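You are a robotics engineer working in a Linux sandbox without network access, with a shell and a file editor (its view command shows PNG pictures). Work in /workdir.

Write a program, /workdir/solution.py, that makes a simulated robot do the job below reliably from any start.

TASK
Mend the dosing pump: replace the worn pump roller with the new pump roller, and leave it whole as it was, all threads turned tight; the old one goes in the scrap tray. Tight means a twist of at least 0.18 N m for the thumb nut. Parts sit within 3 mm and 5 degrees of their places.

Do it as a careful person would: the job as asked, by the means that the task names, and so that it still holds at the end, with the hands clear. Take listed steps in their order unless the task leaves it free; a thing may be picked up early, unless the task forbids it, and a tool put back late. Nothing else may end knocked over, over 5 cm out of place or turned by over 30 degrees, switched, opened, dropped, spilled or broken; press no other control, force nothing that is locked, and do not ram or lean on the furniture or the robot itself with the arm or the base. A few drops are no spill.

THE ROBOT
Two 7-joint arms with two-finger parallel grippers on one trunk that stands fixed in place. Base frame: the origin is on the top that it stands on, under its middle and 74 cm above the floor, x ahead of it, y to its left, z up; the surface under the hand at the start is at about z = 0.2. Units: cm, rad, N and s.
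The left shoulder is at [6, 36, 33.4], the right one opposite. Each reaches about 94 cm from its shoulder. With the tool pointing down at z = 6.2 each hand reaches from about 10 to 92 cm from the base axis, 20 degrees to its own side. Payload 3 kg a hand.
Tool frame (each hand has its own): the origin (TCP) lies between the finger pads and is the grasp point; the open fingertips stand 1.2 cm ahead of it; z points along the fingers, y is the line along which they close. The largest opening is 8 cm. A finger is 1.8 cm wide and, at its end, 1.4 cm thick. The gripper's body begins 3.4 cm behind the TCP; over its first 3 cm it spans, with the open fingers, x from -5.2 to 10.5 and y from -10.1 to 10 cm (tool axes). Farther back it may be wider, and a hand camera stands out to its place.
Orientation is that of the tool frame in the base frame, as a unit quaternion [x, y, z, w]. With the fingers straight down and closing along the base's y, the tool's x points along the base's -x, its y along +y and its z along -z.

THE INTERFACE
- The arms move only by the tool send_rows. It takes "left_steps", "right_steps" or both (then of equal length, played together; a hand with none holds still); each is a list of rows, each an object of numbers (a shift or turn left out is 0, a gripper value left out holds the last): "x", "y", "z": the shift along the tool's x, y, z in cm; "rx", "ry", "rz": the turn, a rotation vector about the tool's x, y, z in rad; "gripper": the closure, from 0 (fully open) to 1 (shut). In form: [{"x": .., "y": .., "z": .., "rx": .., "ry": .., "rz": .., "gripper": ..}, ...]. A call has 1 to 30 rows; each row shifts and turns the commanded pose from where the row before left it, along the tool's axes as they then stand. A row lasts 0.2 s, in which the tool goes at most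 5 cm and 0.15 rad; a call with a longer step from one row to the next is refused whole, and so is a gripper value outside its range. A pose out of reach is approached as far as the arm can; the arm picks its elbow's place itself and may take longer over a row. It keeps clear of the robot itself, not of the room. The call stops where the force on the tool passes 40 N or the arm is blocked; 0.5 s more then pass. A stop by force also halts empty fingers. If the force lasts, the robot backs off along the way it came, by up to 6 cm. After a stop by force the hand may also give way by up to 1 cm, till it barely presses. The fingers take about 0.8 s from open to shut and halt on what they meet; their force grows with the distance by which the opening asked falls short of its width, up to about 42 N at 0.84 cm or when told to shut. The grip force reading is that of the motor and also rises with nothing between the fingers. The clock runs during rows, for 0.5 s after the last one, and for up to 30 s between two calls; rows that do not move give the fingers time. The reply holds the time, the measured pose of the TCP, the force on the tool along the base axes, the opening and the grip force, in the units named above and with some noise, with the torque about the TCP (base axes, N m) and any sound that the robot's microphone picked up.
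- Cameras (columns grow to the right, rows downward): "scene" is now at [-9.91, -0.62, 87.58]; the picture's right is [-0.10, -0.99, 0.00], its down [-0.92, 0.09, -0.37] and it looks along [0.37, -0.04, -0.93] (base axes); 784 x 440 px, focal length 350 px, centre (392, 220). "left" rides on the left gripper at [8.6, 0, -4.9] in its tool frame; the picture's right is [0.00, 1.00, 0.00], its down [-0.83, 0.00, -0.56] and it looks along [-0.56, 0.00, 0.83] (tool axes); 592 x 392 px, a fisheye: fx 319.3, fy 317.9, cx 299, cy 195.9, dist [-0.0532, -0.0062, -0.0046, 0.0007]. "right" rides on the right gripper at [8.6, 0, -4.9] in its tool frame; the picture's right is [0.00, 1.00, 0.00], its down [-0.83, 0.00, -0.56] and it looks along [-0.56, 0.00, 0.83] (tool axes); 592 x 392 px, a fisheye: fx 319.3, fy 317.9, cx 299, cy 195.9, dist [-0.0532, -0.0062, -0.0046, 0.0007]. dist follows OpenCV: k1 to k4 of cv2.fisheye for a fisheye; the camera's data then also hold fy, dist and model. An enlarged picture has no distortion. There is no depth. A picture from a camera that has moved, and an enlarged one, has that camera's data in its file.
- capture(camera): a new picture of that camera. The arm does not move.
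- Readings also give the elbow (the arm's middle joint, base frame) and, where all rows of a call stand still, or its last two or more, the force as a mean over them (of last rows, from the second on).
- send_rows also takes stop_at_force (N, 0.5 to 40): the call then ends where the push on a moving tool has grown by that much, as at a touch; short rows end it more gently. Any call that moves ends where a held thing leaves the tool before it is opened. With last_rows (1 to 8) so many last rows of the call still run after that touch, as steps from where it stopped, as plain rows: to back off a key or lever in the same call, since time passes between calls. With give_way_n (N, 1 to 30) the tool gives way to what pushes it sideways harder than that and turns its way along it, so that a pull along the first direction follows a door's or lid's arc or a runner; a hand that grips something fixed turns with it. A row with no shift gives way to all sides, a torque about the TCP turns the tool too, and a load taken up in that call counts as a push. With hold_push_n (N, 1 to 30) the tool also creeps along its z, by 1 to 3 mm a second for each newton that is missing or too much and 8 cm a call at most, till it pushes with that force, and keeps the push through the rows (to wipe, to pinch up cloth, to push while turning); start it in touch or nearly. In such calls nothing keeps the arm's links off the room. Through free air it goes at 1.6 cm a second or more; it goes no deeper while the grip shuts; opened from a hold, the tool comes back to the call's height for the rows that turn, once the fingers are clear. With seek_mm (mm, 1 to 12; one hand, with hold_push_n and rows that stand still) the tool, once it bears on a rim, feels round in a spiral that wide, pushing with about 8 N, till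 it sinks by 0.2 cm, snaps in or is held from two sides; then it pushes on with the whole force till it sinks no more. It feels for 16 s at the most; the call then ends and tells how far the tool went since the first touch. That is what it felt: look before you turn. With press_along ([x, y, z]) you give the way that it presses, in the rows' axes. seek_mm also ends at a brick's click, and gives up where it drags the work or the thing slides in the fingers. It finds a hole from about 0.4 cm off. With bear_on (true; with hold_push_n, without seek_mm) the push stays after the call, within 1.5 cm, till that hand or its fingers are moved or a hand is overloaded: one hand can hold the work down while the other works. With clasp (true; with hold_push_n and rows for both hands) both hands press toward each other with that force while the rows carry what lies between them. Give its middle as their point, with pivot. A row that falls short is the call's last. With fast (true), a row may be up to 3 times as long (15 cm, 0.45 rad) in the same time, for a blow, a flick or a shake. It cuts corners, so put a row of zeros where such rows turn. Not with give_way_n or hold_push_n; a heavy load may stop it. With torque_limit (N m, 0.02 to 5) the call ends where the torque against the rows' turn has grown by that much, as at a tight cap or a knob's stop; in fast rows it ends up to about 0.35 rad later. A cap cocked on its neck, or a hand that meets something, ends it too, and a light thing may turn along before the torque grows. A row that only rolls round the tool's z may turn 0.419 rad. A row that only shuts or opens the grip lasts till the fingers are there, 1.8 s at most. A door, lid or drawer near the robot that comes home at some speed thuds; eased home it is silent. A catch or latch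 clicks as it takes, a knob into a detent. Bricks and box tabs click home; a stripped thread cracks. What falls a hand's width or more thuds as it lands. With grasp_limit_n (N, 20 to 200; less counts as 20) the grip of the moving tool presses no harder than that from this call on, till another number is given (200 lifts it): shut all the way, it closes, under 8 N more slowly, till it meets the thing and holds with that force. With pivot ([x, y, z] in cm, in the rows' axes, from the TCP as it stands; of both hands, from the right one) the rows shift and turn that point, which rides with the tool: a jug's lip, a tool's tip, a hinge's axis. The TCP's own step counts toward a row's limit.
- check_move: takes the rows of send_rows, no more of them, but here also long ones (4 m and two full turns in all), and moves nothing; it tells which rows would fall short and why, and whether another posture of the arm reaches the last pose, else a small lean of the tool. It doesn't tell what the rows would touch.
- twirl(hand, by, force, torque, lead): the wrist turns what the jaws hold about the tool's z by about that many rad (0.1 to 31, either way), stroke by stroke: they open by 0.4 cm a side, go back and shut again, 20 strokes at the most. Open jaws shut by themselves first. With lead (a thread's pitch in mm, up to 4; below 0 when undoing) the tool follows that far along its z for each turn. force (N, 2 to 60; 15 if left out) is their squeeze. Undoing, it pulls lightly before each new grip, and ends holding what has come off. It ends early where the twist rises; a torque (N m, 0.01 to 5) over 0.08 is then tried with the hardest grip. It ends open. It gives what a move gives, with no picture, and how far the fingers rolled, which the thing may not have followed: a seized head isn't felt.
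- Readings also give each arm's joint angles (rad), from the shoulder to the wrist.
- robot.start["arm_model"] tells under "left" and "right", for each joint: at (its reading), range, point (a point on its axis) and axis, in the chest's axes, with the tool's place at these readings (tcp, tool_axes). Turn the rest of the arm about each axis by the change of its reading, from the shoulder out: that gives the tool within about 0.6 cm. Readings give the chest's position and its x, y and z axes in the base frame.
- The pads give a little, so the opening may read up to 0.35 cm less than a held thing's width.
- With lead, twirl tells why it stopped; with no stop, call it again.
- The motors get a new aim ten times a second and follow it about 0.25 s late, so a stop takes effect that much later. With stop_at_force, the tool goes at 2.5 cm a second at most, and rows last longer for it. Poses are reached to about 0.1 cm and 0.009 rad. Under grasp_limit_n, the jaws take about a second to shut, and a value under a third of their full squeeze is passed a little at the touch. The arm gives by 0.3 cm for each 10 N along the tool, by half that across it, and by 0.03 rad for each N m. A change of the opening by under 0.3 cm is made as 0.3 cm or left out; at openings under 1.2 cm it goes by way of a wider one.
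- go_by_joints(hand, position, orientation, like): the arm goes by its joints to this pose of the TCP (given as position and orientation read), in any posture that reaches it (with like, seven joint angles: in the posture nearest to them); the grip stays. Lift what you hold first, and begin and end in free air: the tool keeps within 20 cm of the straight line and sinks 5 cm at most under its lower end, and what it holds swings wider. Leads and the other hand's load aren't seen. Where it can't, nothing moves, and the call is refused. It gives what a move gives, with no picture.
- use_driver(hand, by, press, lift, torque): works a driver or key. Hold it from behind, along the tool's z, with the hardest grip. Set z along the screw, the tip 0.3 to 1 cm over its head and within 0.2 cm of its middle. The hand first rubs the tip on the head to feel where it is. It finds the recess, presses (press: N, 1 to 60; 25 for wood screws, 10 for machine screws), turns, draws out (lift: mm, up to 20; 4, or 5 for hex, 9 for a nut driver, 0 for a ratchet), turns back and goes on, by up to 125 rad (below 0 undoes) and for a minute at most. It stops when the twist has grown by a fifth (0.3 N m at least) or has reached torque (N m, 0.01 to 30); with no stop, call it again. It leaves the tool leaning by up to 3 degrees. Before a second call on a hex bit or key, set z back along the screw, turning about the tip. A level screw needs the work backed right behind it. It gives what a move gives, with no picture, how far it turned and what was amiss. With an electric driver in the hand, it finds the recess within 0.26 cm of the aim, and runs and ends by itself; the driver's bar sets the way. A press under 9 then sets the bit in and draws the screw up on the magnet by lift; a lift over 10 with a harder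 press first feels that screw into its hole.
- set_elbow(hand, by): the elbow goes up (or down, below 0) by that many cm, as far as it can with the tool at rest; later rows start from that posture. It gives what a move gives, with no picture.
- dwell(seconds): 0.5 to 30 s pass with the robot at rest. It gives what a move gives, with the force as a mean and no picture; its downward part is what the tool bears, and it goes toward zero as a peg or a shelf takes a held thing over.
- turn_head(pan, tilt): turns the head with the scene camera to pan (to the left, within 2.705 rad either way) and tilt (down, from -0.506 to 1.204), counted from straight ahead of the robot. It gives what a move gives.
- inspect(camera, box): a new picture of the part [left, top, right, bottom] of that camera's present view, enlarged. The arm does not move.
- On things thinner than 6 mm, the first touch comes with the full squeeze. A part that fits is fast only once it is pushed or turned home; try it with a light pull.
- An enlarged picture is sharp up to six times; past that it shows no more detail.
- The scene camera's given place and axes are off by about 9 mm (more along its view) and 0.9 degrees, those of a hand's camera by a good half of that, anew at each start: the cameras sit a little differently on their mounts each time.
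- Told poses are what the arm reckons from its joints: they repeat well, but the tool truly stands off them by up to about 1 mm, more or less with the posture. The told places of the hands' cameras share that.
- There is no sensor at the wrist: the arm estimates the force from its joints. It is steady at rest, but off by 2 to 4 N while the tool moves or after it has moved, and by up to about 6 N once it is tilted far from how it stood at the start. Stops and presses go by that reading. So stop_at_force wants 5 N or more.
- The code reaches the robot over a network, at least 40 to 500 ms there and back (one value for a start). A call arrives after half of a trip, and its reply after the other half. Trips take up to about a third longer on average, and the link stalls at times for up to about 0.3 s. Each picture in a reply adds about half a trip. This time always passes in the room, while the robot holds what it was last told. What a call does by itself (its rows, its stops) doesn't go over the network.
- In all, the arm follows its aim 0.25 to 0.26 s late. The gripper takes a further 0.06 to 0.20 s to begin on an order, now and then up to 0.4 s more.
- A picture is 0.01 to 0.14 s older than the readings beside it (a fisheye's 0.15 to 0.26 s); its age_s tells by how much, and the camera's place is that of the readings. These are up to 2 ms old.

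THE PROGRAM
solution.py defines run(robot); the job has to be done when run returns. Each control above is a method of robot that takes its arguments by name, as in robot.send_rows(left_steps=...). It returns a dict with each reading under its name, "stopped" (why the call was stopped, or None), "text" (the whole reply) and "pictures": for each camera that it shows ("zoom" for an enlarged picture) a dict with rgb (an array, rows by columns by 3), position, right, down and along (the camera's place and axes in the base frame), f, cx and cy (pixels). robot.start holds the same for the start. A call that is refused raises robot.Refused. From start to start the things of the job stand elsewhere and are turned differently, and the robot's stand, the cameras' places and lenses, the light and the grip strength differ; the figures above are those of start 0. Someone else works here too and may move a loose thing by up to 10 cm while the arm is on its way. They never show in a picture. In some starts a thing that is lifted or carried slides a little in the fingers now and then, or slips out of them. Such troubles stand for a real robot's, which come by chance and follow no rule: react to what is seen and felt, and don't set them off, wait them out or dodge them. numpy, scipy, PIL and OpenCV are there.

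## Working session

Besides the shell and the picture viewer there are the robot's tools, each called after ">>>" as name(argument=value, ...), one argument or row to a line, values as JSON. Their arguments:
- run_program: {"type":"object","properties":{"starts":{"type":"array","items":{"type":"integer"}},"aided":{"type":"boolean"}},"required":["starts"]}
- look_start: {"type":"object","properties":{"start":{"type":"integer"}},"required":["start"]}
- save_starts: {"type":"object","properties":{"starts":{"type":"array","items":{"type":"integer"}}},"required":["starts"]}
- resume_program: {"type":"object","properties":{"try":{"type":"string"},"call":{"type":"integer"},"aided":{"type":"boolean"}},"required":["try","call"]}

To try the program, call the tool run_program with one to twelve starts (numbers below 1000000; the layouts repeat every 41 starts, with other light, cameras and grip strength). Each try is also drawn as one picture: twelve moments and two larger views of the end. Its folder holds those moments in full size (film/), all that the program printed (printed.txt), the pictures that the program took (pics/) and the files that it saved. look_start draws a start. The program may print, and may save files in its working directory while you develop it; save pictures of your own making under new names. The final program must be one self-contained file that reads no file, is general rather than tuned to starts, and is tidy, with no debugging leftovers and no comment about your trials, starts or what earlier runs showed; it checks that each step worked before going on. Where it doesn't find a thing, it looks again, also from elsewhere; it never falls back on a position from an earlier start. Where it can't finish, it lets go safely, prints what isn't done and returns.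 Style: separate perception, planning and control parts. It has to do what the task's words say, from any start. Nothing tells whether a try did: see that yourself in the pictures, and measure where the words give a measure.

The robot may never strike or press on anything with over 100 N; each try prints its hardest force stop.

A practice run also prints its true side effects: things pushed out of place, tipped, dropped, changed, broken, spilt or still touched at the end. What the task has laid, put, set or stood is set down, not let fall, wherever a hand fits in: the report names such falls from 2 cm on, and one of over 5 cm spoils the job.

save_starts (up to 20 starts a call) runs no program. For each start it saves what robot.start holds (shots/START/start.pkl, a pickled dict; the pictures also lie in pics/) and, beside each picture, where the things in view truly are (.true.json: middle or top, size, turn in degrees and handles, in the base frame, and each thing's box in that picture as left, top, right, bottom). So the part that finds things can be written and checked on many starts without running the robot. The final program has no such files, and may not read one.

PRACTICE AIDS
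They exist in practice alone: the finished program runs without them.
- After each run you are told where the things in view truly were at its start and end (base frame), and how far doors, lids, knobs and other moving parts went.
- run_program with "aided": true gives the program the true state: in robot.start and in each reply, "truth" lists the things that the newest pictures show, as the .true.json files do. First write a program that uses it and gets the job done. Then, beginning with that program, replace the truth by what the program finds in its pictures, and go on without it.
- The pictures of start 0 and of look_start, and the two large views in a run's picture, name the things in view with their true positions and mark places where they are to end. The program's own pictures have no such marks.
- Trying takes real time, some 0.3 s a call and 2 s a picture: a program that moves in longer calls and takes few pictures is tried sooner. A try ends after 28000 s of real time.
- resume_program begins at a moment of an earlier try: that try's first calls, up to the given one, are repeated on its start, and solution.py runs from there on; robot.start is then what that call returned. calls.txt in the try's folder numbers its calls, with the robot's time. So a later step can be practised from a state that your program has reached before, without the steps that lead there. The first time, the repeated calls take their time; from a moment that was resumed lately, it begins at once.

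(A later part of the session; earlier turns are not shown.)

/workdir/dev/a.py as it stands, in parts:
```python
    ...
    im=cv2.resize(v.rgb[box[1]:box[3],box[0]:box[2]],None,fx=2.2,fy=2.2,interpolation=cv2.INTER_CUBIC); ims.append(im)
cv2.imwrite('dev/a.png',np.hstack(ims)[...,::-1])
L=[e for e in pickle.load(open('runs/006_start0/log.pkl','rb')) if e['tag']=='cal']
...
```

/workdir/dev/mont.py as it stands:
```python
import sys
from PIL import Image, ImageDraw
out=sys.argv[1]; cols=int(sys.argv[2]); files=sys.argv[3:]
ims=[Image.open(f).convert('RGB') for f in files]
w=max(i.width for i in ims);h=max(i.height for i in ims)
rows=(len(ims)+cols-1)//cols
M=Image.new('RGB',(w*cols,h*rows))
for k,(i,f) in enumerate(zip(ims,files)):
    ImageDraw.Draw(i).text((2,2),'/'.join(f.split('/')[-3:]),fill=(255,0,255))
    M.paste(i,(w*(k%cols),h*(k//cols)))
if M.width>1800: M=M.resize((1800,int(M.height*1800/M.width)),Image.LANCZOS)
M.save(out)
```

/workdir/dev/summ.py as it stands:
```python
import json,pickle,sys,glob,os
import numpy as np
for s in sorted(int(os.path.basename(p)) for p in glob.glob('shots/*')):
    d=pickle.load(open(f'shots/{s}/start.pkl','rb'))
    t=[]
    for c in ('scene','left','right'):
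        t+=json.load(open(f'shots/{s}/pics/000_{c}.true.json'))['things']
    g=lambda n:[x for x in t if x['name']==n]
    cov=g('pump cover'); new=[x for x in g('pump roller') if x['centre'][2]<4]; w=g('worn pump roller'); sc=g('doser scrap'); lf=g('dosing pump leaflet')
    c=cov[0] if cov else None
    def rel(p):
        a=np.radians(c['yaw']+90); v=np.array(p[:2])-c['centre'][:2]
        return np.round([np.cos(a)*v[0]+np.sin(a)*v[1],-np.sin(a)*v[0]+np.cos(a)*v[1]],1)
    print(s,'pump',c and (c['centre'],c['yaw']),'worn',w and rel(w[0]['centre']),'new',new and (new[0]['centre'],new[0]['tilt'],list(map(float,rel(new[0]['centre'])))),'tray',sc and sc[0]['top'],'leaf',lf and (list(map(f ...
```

```bash
cd /workdir; cat solution.py | tail -n 150; cat shots/0/pics/000_scene.true.json | head -c 3000
```

```text
        for i in range(0,len(rows),30):
            r=s.call('send_rows',**{s.n+'_steps':rows[i:i+30]},**k)
            if r['stopped']: break
        return r
    def go(s,p,R=None,step=4.,grip=None,**k):
        return s.send(s.rows(p,R,step,grip=grip),**k)
    def grip(s,w,**k):
        return s.send([{'gripper':1-w/8}],**k)
def truth(r,name):
    t=r['truth']
    if isinstance(t,dict): t=t['things']
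    return [x for x in t if x['name']==name]
def tell(r):
    t=r['truth']
    if isinstance(t,dict): t=t['things']
    for x in t:
        if any(k in x['name'] for k in('roller','nut','cover')): print('      T',x['name'],x['centre'],x['yaw'],x['tilt'])
def unit(v): 
    v=np.asarray(v,float); return v/np.linalg.norm(v,axis=-1,keepdims=True)
def turn(axis, angle):
    return Rot.from_rotvec(np.multiply.outer(angle, axis)).as_matrix()
def apply(R,v): return np.einsum('...ij,...j->...i',R,v)
def down(yaw): return turn([0,0,1.],yaw)@np.diag([-1.,1,-1])
def angle_about(w,u,v):
    return np.arctan2(np.cross(u,v)@w,(u*v).sum(-1)-(u@w)*(v@w))
def two_turns(w1,w2,u,v,sign):
    c=w1@w2; a=(c*(u@w2)-v@w1)/(c*c-1); b=(c*(v@w1)-u@w2)/(c*c-1)
    n=np.cross(w1,w2)
    with np.errstate(invalid='ignore'):
        g=sign*np.sqrt(((u*u).sum(-1)-a*a-b*b-2*a*b*c)/(n@n))
    z=np.outer(a,w1)+np.outer(b,w2)+np.outer(g,n)
    return angle_about(w1,z,v),angle_about(w2,u,z)
class Arm:
    def __init__(s,start,name):
        m=start['arm_model'][name]; C=np.array(start['chest axes']).T; c=np.array(start['chest position'])
        s.q0=np.array(m['at']); s.lim=np.array(m['range']); s.pt=np.array(m['point'])@C.T+c; s.ax=unit(np.array(m['axis'])@C.T)
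        s.tcp=C@m['tcp']+c; s.R0=Rot.from_matrix(C@np.array(m['tool_axes']).T).as_matrix()
    def frames(s,q):
        q=np.atleast_2d(q); R=np.tile(np.eye(3),(len(q),1,1)); t=np.zeros((len(q),3)); out=[(R,t)]
        for j in range(7):
            Rj=turn(s.ax[j],q[:,j]-s.q0[j]); t=t+apply(R,s.pt[j]-Rj@s.pt[j]); R=R@Rj; out.append((R,t))
        return out
    def fk(s,q):
        R,t=s.frames(q)[-1]; return R@s.tcp+t,R@s.R0
    def ik(s,p,R,q7):
        q7,s56,s12=[a.ravel() for a in np.meshgrid(q7,[-1,1],[-1,1])]
        S,E,W=s.pt[1],s.pt[3],s.pt[5]; w=s.ax
        Rt=R@s.R0.T; tt=p-Rt@s.tcp
        R7=turn(w[6],s.q0[6]-q7); G=Rt@R7; g=tt+(s.pt[6]-R7@s.pt[6])@Rt.T
        d=np.linalg.norm(G@W+g-S,axis=1)
        a,b=np.linalg.norm(S-E),np.linalg.norm(W-E)
        with np.errstate(invalid='ignore'):
            inner=np.arccos((a*a+b*b-d*d)/(2*a*b))
        now=angle_about(w[3],W-E,S-E)
        d4=now-np.sign(now)*inner
        ok=np.isfinite(d4); d4=np.nan_to_num(d4)
        R4=turn(w[3],d4)
        u=apply(G.transpose(0,2,1),S-g)-W; v=E+(S-E)@R4-W
        d5,d6=two_turns(w[4],w[5],unit(u),unit(v),s56)
        ok&=np.isfinite(d5); d5,d6=np.nan_to_num([d5,d6])
        A=G@(R4@turn(w[4],d5)@turn(w[5],d6)).transpose(0,2,1)
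        d1,d2=two_turns(w[0],w[1],np.tile(w[2],(len(A),1)),A@w[2],s12)
        ok&=np.isfinite(d1); d1,d2=np.nan_to_num([d1,d2])
        B=(turn(w[0],d1)@turn(w[1],d2)).transpose(0,2,1)@A
        d3=angle_about(w[2],w[3],B@w[3])
        q=np.stack([d1,d2,d3,d4,d5,d6,q7-s.q0[6]],1)+s.q0
        mid=s.lim.mean(1); q=(q-mid+np.pi)%(2*np.pi)-np.pi+mid
        return q[ok&((q>s.lim[:,0])&(q<s.lim[:,1])).all(1)]
import time,traceback,sys
def run(robot):
    log=[]; so=sys.stdout; sys.stdout=open('out.txt','w')
    try: job(robot,log)
    except Exception: traceback.print_exc(file=sys.stdout)
    sys.stdout.close(); sys.stdout=so
    pickle.dump(log,open('log.pkl','wb'))
def job(robot,log):
    c=np.array(truth(robot.start,'pump cover')[0]['centre']); c[2]=0
    flip=c[1]>30
    name='left' if flip else 'right'
    h=H(robot,name); A=Arm(robot.start,name); J=lambda: np.array(h.last[name+'_joint angles'])
    Z=np.array([0,0,1.])
    def pic(tag,box=None):
        r=robot.capture(camera=name) if box is None else robot.inspect(camera=name,box=box)
        print('PIC',len(log),tag); 
        if box is None: tell(r)
        for cam,p in r['pictures'].items():
            log.append(dict(tag=tag,cam=cam,hand=name,pic=p,truth=r['truth'],state={k:v for k,v in h.last.items() if k not in('pictures','text')}))
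        return r
    def gj(p,yaw=None,q7=None):
        Q=np.concatenate([A.ik(np.array(p,float),down(y),np.arange(-3.6,2.07,0.03) if q7 is None else [q7]) for y in ([yaw] if q7 is None else np.arange(0,6.28,0.05))])
        Q=Q[(Q[:,5]<0)&(Q[:,4]>0)] if flip else Q[Q[:,5]>0]
        m=np.minimum(Q-A.lim[:,0],A.lim[:,1]-Q).min(1)
        q=Q[(-np.minimum(m,0.3)*10+np.linalg.norm(Q-J(),axis=1)+(0 if flip else 2*abs(Q[:,2]))).argmin()]
        p,R=A.fk(q)
        h.call('go_by_joints',hand=h.n,position=p[0].round(3).tolist(),orientation=Rot.from_matrix(R[0]).as_quat().round(5).tolist(),like=q.round(3).tolist())
    def yaw(): return np.arctan2(-h.R[1,0],-h.R[0,0])
    def to(z,**k): return h.go([*h.p[:2],z],step=1.5,**k)
    Y=np.pi if flip else 1.0
    hi=13.2
    for y in (-1,0,1.2): gj(c+Z*(14 if flip else 18),Y+y); h.send([{}]); pic('cal')
    new=np.array([x for x in truth(robot.start,'pump roller') if x['centre'][2]<4][0]['centre'])
    tray=np.array(truth(robot.start,'doser scrap')[0]['top'])
    spots=[c+[0,14,0],c+[0,-13,0]] if flip else [c+[-2,-13,0],c+[3,-13,0]]
    if not flip: spots=[c+[9,13,0],c+[10,-12,0]]
    yaws=[]
    for i,s in enumerate((6,-6)):
        n=c+[0,s,0]
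        gj(n+Z*hi,q7=-0.785+(-2.09 if flip else 2.09)); h.grip(3.6); pic('nut hover'); h.go(n+Z*10.4,step=1); pic('nut at',[180,232,420,392])
        for k in range(7):
            h.send([{'gripper':1}]+[{'rz':-0.4188,'z':-0.00667}]*10+[{}]+[{'gripper':1-3.5/8}]+[{'rz':0.4188}]*10+[{}],grasp_limit_n=25)
            if k in(0,6): pic('stroke')
        for k in range(3):
            r=h.call('twirl',hand=name,by=-20,force=25,lead=-1.0)
            if r['stopped']: break
        pic('off'); to(hi); pic('nut held',[180,192,420,392])
        y=np.pi/2*-np.sign(s)
        gj(spots[i]+Z*hi,y); to(4.2); h.go(h.p-Z*1.5,step=0.1,stop_at_force=6); pic('down'); h.grip(3.6); to(8); pic('parked'); to(hi); yaws.append(y)
        if flip: break
    if not flip:
        gj(c+Z*hi,0); pic('cover hover'); h.go(c+Z*10.3,step=1); h.grip(0,grasp_limit_n=200); h.go(c+Z*hi,step=0.5,stop_at_force=15); pic('cover held'); pic('cover held',[120,150,480,392])
        cs=c+[0,23,0]
        gj(cs+Z*hi,0); to(4.6); h.go(h.p-Z*1.5,step=0.1,stop_at_force=6); h.grip(3.4); to(8); pic('cover parked'); to(hi); pic('cover parked')
        w=c+[-2.2,0,0]
        gj(w+Z*hi,0); pic('open'); pic('open',[180,80,420,280]); h.go(w+Z*8.2,step=1); pic('worn at',[180,232,420,392]); h.grip(0); h.go(w+Z*hi,step=0.5,stop_at_force=30); pic('worn held'); pic('worn held',[180,192,420,392]); pic('pin',[220,100,380,240])
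        gj([*tray[:2],hi],np.pi/2); pic('tray hover'); to(3.8); h.go(h.p-Z*1.5,step=0.1,stop_at_force=6); h.grip(3.4); to(hi); pic('in tray')
        d=new-c; y=np.arctan2(-d[1],-d[0])
        gj([*new[:2],hi],y); r=pic('new hover'); pic('new hover',[220,20,380,160])
        new=np.array([x for x in truth(r,'pump roller') if x['centre'][2]<4][0]['centre'])
        h.go([*new[:2],7]); pic('new low'); pic('new low',[220,120,380,260]); h.go(new+Z*1.3,step=1); h.grip(0); to(hi); pic('new held'); pic('new held',[180,232,420,392])
        gj(w+Z*hi,0); h.go(w+Z*11,step=1);  pic('new over pin'); pic('new over pin',[180,192,420,392]); h.go(w+Z*7.6,step=0.15,stop_at_force=8); pic('new on'); h.grip(3.4); to(hi); pic('new seated'); pic('new seated',[180,80,420,280])
        gj(cs+Z*hi,0); r=pic('cover again'); x=truth(r,'pump cover')[0]['centre']; h.go([*x[:2],3.7],step=1.5); h.grip(0); to(hi)
        gj(c+Z*hi,0); pic('cover over'); h.go(c+Z*9.7,step=0.15,stop_at_force=8); pic('cover on'); h.grip(3.6); to(hi)
    for i,y in enumerate(yaws):
        n=c+[0,(6,-6)[i],0]
        gj(spots[i]+Z*hi,y); r=pic('nut again'); x=min((t['centre'] for t in truth(r,'thumb nut')),key=lambda p:np.linalg.norm(p-spots[i]))
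        h.go([*x[:2],3.3],step=1.5); h.grip(0); to(hi)
        gj(n+Z*hi,y); pic('nut over'); pic('nut over',[180,192,420,392]); h.go(n+Z*10.4,step=0.1,stop_at_force=6); pic('nut on')
        if i==0:
            h.call('twirl',hand=name,by=6.3,force=20,lead=1.0,torque=0.3); pic('started')
            p=h.p; gj(p+Z*2.5,yaw()); gj(p+Z*2.5,q7=-0.785-(-2.09 if flip else 2.09)); h.go([*n[:2],p[2]],step=1)
            for k in range(12):
                r=h.send([{'gripper':1}]+[{'rz':0.4188,'z':0.00667}]*10+[{}],grasp_limit_n=20,torque_limit=0.2)
                if r['stopped'] or k>5: pic('tight?')
                if r['stopped']: break
                h.send([{'gripper':1-3.5/8}]+[{'rz':-0.4188}]*10+[{}])
        for k in range(4):
            r=h.call('twirl',hand=name,by=20,force=20,lead=1.0,torque=0.3); pic('tw')
            if r['stopped']: break
        to(hi)
    pic('end')
{"time_s": 0.0, "things": [{"name": "pump roller", "centre": [17.1, 14.5, 1.3], "size": [2.0, 1.9, 2.2], "yaw": 62.0, "tilt": 10, "foot_top_z": [-0.1, 2.6], "box": [321, 246, 330, 255]}, {"name": "pump roller", "centre": [27.1, 8.6, 6.9], "size": [2.0, 1.9, 2.2], "yaw": -90.0, "tilt": 0, "foot_top_z": [5.8, 8.0], "box": [340, 200, 349, 211]}, {"name": "pump roller", "centre": [27.1, 12.4, 6.9], "size": [2.0, 1.9, 2.2], "yaw": -90.0, "tilt": 0, "foot_top_z": [5.8, 8.0], "box": [325, 201, 333, 212]}, {"name": "pump cover", "centre": [26.0, 10.5, 8.6], "size": [14.4, 8.7, 3.6], "yaw": -90.0, "tilt": 0, "foot_top_z": [6.8, 10.4], "box": [309, 192, 366, 226]}, {"name": "thumb nut", "centre": [26.0, 16.5, 9.1], "size": [2.6, 2.6, 3.6], "yaw": -90.0, "tilt": 0, "foot_top_z": [7.3, 10.9], "box": [305, 201, 318, 215]}, {"name": "thumb nut", "centre": [26.0, 4.5, 9.1], "size": [2.6, 2.6, 3.6], "yaw": -90.0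, "tilt": 0, "foot_top_z": [7.3, 10.9], "box": [354, 197, 365, 211]}, {"name": "worn pump roller", "centre": [23.8, 10.5, 6.9], "size": [2.0, 1.9, 2.2], "yaw": -90.0, "tilt": 0, "foot_top_z": [5.8, 8.0], "box": [333, 213, 342, 223]}, {"name": "doser scrap", "top": [19.6, -8.2, 0.6], "size": [8.9, 10.4], "yaw": -76.0}, {"name": "coffee cup", "centre": [81.2, -3.9, 17.3], "size": [9.9, 8.0, 6.7], "yaw": -20.0, "tilt": 0, "foot_top_z": [14.0, 20.7], "box": [362, 0, 390, 35]}, {"name": "dosing pump leaflet", "centre": [49.3, 10.0, 13.5], "size": [42.0, 19.3, 26.5], "yaw": -87.0, "tilt": 0, "foot_top_z": [0.2, 26.7], "box": [232, 54, 415, 183]}, {"name": "onion end", "centre": [80.0, 14.1, 15.9], "size": [5.5, 3.4, 2.2], "yaw": -70.0, "tilt": 9, "foot_top_z": [14.3, 17.5], "box": [308, 20, 323, 34]}, {"name": "saucer", "centre": [79.0, -17.0, 14.9], "size": [14.0, 14.0, 1.7], "yaw": -90.0, "tilt": 0, "foot_top_z": [14.0, 15.7], "box": [399, 6, 448, 42]}, {"name": "carrot end", "centre": [85.9, 13.2, 15.8], "size": [5.5, 3.4, 2.2], "yaw": -79.0, "tilt": 15, "foot_top_z": [13.9, 17.7], "box": [310, 5, 328, 18]}, {"name": "dinner plate", "centre": [83.5, 16.5, 15.2], "size": [26.0, 25.6, 2.4], "yaw": -50.0, "tilt": 0, "foot_top_z": [14.0, 16.4], "box": [262, 0, 352, 52]}, {"name": "cabbage stalk", "centre": [83.0, 19.0, 16.0], "size": [5.5, 3.4, 2.2], "yaw": -90.0, "tilt": 5, "foot_top_z": [14.7, 17.3], "box": [289, 17, 307, 27]}, {"name": "cutlery cup", "centre": [78.0, -32.5, 20.3], "size": [10.4, 10.4, 12.5], "yaw": -90.0, "tilt": 0, "foot_top_z": [14.0, 26.5], "box": [461, 0, 502, 38]}]}
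```

```bash
cd /workdir; python dev/summ.py; python dev/mont.py dev/m0.png 2 start0/pics/000_scene.png shots/1/pics/000_scene.png shots/4/pics/000_scene.png shots/5/pics/000_scene.png
```

```text
0 pump ([26.0, 10.5, 8.6], -90.0) worn [-2.2  0. ] new ([17.1, 14.5, 1.3], 10, [-8.9, 4.0]) tray [19.6, -8.2, 0.6] leaf ([23.3, -0.5], -87.0)
1 pump ([31.0, 15.5, 8.6], -90.0) worn [-2.2  0. ] new ([24.2, 32.2, 1.3], 0, [-6.8, 16.7]) tray [28.6, -1.5, 0.6] leaf ([21.8, 2.2], -98.0)
2 pump ([31.0, 15.5, 8.6], -90.0) worn [-2.2  0. ] new ([29.8, 37.4, 1.3], 0, [-1.2, 21.9]) tray [12.3, 18.1, 0.4] leaf ([23.0, 9.9], -96.0)
3 pump ([31.0, 10.5, 8.6], -90.0) worn [-2.2  0. ] new ([17.6, 21.2, 1.1], 0, [-13.4, 10.7]) tray [33.1, -9.8, 0.6] leaf ([26.6, 7.9], -89.0)
4 pump ([31.0, 45.5, 8.6], -90.0) worn [-2.2  0. ] new ([19.1, 62.6, 1.1], 0, [-11.9, 17.1]) tray [28.3, 26.5, 0.6] leaf ([23.5, 3.6], -90.0)
5 pump ([53.4, -44.9, 8.6], -45.0) worn [-2.2  0.1] new ([53.7, -31.0, 1.3], 0, [10.0, 9.6]) tray [32.5, -44.7, 0.5] leaf ([25.9, 5.2], -42.0)
6 pump ([31.0, 15.5, 8.6], -90.0) worn [-2.2  0. ] new ([39.5, 9.4, 1.3], 0, [8.5, -6.1]) tray [28.2, -3.9, 0.6] leaf ([28.1, 4.9], -94.0)
7 pump ([26.0, 10.5, 8.6], -90.0) worn [-2.2  0. ] new ([30.1, -1.3, 1.3], 0, [4.1, -11.8]) tray [20.0, -9.1, 0.6] leaf ([26.5, -0.1], -86.0)
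8 pump ([26.0, 10.5, 8.6], -90.0) worn [-2.2  0. ] new ([12.2, 19.7, 1.1], 0, [-13.8, 9.2]) tray [21.3, -5.9, 0.6] leaf ([25.3, 3.6], -97.0)
9 pump ([31.0, 10.5, 8.6], -90.0) worn [-2.2  0. ] new ([40.8, 23.2, 1.3], 0, [9.8, 12.7]) tray [31.4, -11.9, 0.6] leaf ([24.2, 5.7], -91.0)
10 pump ([26.0, 10.5, 8.6], -90.0) worn [-2.2  0. ] new ([35.4, 4.8, 1.3], 0, [9.4, -5.7]) tray [22.1, -8.4, 0.6] leaf ([26.6, 1.3], -98.0)
11 pump ([21.0, 10.5, 8.6], -90.0) worn [-2.2  0. ] new ([15.9, 25.4, 1.3], 0, [-5.1, 14.9]) tray [20.8, -6.9, 0.6] leaf ([21.4, 5.1], -91.0)
12 pump ([31.0, 15.5, 8.6], -90.0) worn [-2.2  0. ] new ([29.1, 36.8, 1.3], 0, [-1.9, 21.3]) tray [29.2, -1.0, 0.6] leaf ([26.5, 2.8], -91.0)
13 pump ([26.0, 10.5, 8.6], -90.0) worn [-2.2  0. ] new ([15.8, 24.8, 1.1], 0, [-10.2, 14.3]) tray [25.5, -9.6, 0.6] leaf []
14 pump ([31.0, 15.5, 8.6], -90.0) worn [-2.2  0. ] new ([26.6, 35.8, 1.3], 0, [-4.4, 20.3]) tray [35.2, -6.7, 0.6] leaf ([27.2, 2.0], -87.0)
15 pump ([31.0, 20.5, 8.6], -90.0) worn [-2.2  0. ] new ([13.3, 17.1, 1.1], 0, [-17.7, -3.4]) tray [37.4, 3.3, 0.6] leaf ([28.4, 9.5], -92.0)
16 pump ([26.0, 10.5, 8.6], -90.0) worn [-2.2  0. ] new ([15.6, 2.2, 1.1], 0, [-10.4, -8.3]) tray [23.5, -7.8, 0.6] leaf ([22.4, 0.8], -72.0)
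17 pump ([26.0, 10.5, 8.6], -90.0) worn [-2.2  0. ] new ([13.3, 24.4, 1.1], 0, [-12.7, 13.9]) tray [30.8, -8.8, 0.6] leaf ([27.9, 6.8], -88.0)
18 pump ([26.0, 10.5, 8.6], -90.0) worn [-2.2  0. ] new ([14.2, 12.3, 1.1], 0, [-11.8, 1.8]) tray [16.5, -2.1, 0.6] leaf ([20.8, 8.0], -85.0)
19 pump ([26.0, 10.5, 8.6], -90.0) worn [-2.2  0. ] new ([34.6, 30.3, 1.3], 0, [8.6, 19.8]) tray [22.6, -6.8, 0.6] leaf ([26.6, -2.8], -89.0)
20 pump ([26.0, 10.5, 8.6], -90.0) worn [-2.2  0. ] new ([42.0, 29.1, 1.3], 0, [16.0, 18.6]) tray [14.9, -2.5, 0.5] leaf ([29.3, 5.1], -92.0)
21 pump ([26.0, 10.5, 8.6], -90.0) worn [-2.2  0. ] new ([18.8, 21.7, 1.3], 0, [-7.2, 11.2]) tray [16.6, -6.8, 0.6] leaf ([22.8, 2.1], -78.0)
22 pump ([31.0, 10.5, 8.6], -90.0) worn [-2.2  0. ] new ([21.4, 20.9, 1.1], 0, [-9.6, 10.4]) tray [22.8, -9.5, 0.6] leaf ([21.5, 2.1], -76.0)
23 pump ([31.0, 35.5, 8.6], -90.0) worn [-2.2  0. ] new ([17.8, 60.9, 1.1], 0, [-13.2, 25.4]) tray [21.9, 19.0, 0.6] leaf ([24.8, 9.3], -90.0)
24 pump ([26.0, 10.5, 8.6], -90.0) worn [-2.2  0. ] new ([17.3, 16.2, 1.3], 12, [-8.7, 5.7]) tray [25.2, -8.0, 0.6] leaf ([19.5, -1.6], -85.0)
25 pump ([31.0, 10.5, 8.6], -90.0) worn [-2.2  0. ] new ([27.8, 21.6, 1.3], 0, [-3.2, 11.1]) tray [31.0, -10.4, 0.6] leaf ([24.1, 2.0], -104.0)
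26 pump ([26.0, 10.5, 8.6], -90.0) worn [-2.2  0. ] new ([13.4, 23.3, 1.1], 0, [-12.6, 12.8]) tray [17.0, -7.5, 0.6] leaf ([22.1, 5.7], -76.0)
27 pump ([31.0, 35.5, 8.6], -90.0) worn [-2.2  0. ] new ([21.4, 53.3, 1.1], 0, [-9.6, 17.8]) tray [31.9, 19.9, 0.6] leaf ([27.8, -1.0], -88.0)
28 pump ([31.0, 35.5, 8.6], -90.0) worn [-2.2  0. ] new ([24.0, 56.2, 1.3], 0, [-7.0, 20.7]) tray [34.9, 18.0, 0.6] leaf ([25.9, -1.8], -94.0)
29 pump ([31.0, 15.5, 8.6], -90.0) worn [-2.2  0. ] new ([31.0, 31.7, 1.3], 0, [0.0, 16.2]) tray [19.4, 3.3, 0.5] leaf ([18.4, 5.5], -92.0)
```

View /workdir/dev/m0.png

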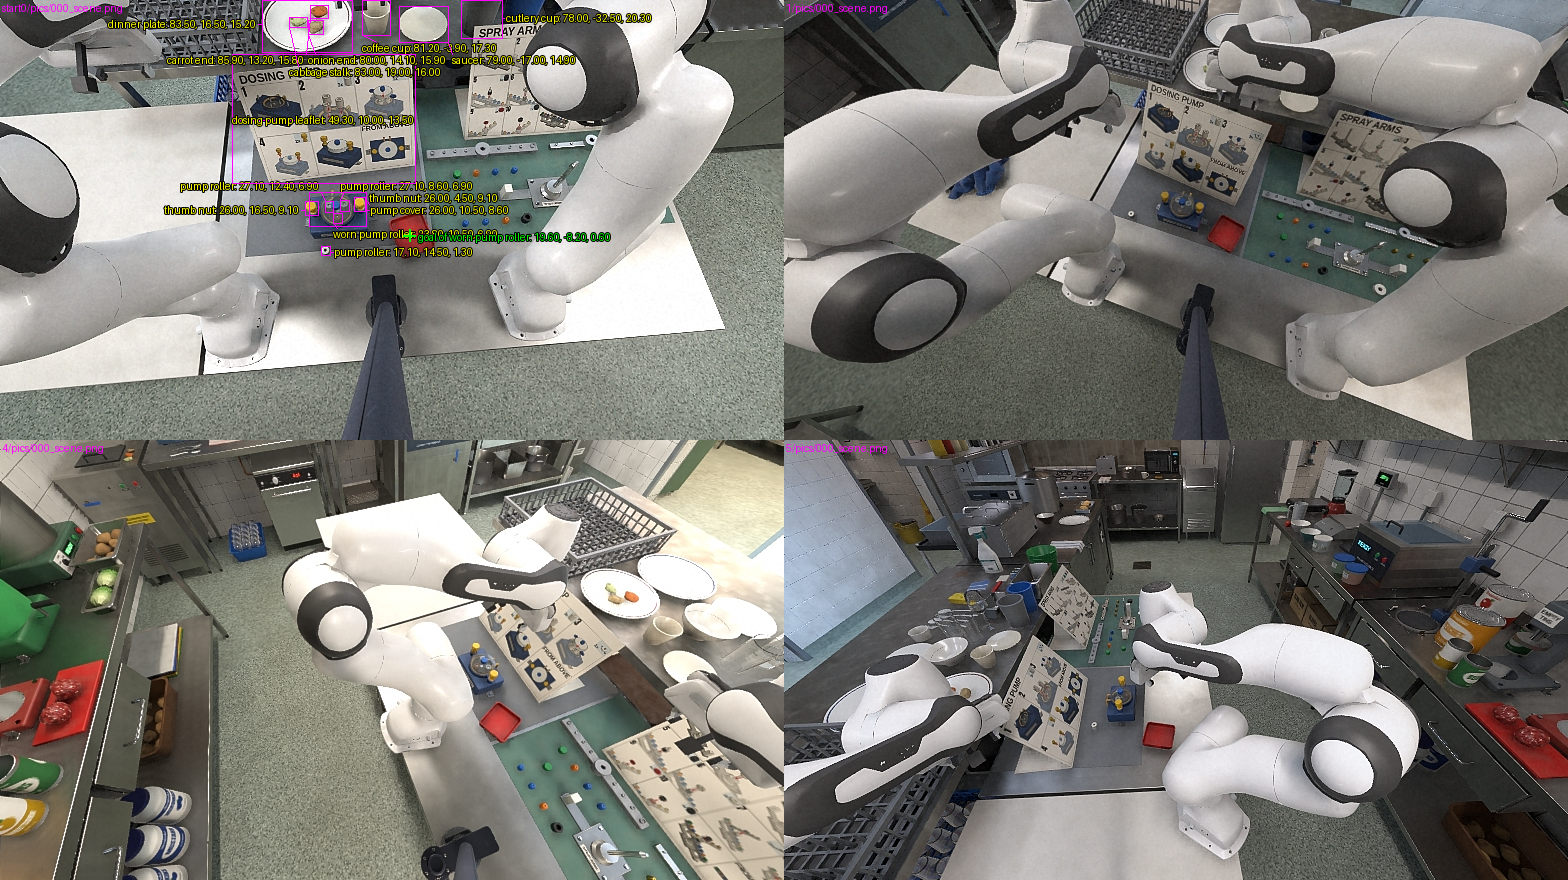

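```bash
cd /workdir; cat > dev/lm.py <<'E'
import sys,pickle,cv2,numpy as np
L=pickle.load(open(sys.argv[1],'rb'))
if len(sys.argv)<3:
    print([(i,e['tag']) for i,e in enumerate(L)]); sys.exit()
cols=int(sys.argv[2]); idx=list(map(int,sys.argv[3:]))
ims=[]
for i in idx:
    im=L[i]['pic']['rgb'].copy(); h,w=im.shape[:2]; s=min(592/w,392/h); im=cv2.resize(im,None,fx=s,fy=s,interpolation=cv2.INTER_AREA)
    c=np.zeros((392,592,3),np.uint8); c[:im.shape[0],:im.shape[1]]=im[:392,:592]
    cv2.putText(c,f"{i} {L[i]['tag']}",(4,16),0,0.6,(255,0,255),2); ims.append(c)
while len(ims)%cols: ims.append(ims[0]*0)
M=np.vstack([np.hstack(ims[k:k+cols]) for k in range(0,len(ims),cols)])
cv2.imwrite('dev/a.png',M[...,::-1])
E
for s in 0 16 22; do python dev/lm.py runs/007_start$s/log.pkl; done; python dev/lm.py runs/007_start0/log.pkl 3 1 3 8 11 21 22 25 26 29
```

```text
[(0, 'cal'), (1, 'cal'), (2, 'cal'), (3, 'nut hover'), (4, 'nut at'), (5, 'stroke'), (6, 'stroke'), (7, 'off'), (8, 'nut held'), (9, 'down'), (10, 'parked'), (11, 'nut hover'), (12, 'nut at'), (13, 'stroke'), (14, 'stroke'), (15, 'off'), (16, 'nut held'), (17, 'down'), (18, 'parked'), (19, 'cover hover'), (20, 'cover held'), (21, 'cover held')]
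[(0, 'cal'), (1, 'cal'), (2, 'cal'), (3, 'nut hover'), (4, 'nut at'), (5, 'stroke'), (6, 'stroke'), (7, 'off'), (8, 'nut held'), (9, 'down'), (10, 'parked'), (11, 'nut hover'), (12, 'nut at'), (13, 'stroke'), (14, 'stroke'), (15, 'off'), (16, 'nut held'), (17, 'down'), (18, 'parked'), (19, 'cover hover'), (20, 'cover held'), (21, 'cover held')]
[(0, 'cal'), (1, 'cal'), (2, 'cal'), (3, 'nut hover'), (4, 'nut at'), (5, 'stroke'), (6, 'stroke'), (7, 'off'), (8, 'nut held'), (9, 'down'), (10, 'parked'), (11, 'nut hover'), (12, 'nut at'), (13, 'stroke'), (14, 'stroke'), (15, 'off'), (16, 'nut held'), (17, 'down'), (18, 'parked'), (19, 'cover hover'), (20, 'cover held'), (21, 'cover held'), (22, 'cover parked'), (23, 'cover parked'), (24, 'open'), (25, 'open'), (26, 'worn at'), (27, 'worn held'), (28, 'worn held'), (29, 'pin'), (30, 'tray hover'), (31, 'in tray')]Traceback (most recent call last):
  File "/workdir/dev/lm.py", line 8, in <module>
    im=L[i]['pic']['rgb'].copy(); h,w=im.shape[:2]; s=min(592/w,392/h); im=cv2.resize(im,None,fx=s,fy=s,interpolation=cv2.INTER_AREA)
       ~^^^
IndexError: list index out of range
```

View /workdir/dev/a.png

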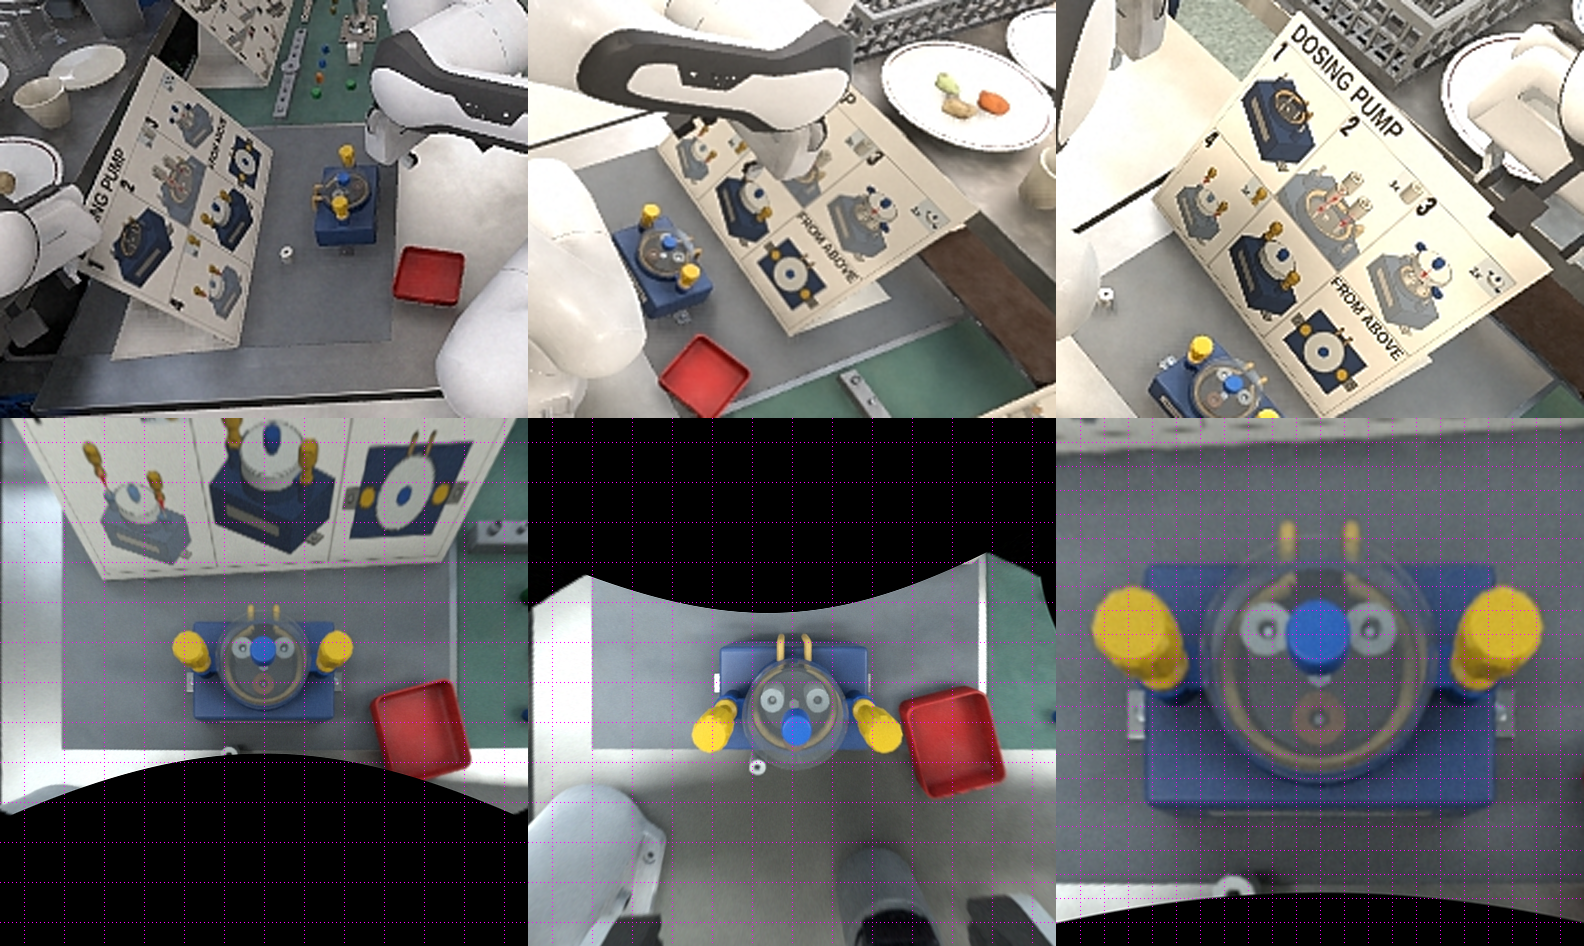

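```bash
cd /workdir; python dev/lm.py runs/007_start22/log.pkl 3 1 3 7 10 18 20 23 24 27
```

```text
(no output)
```

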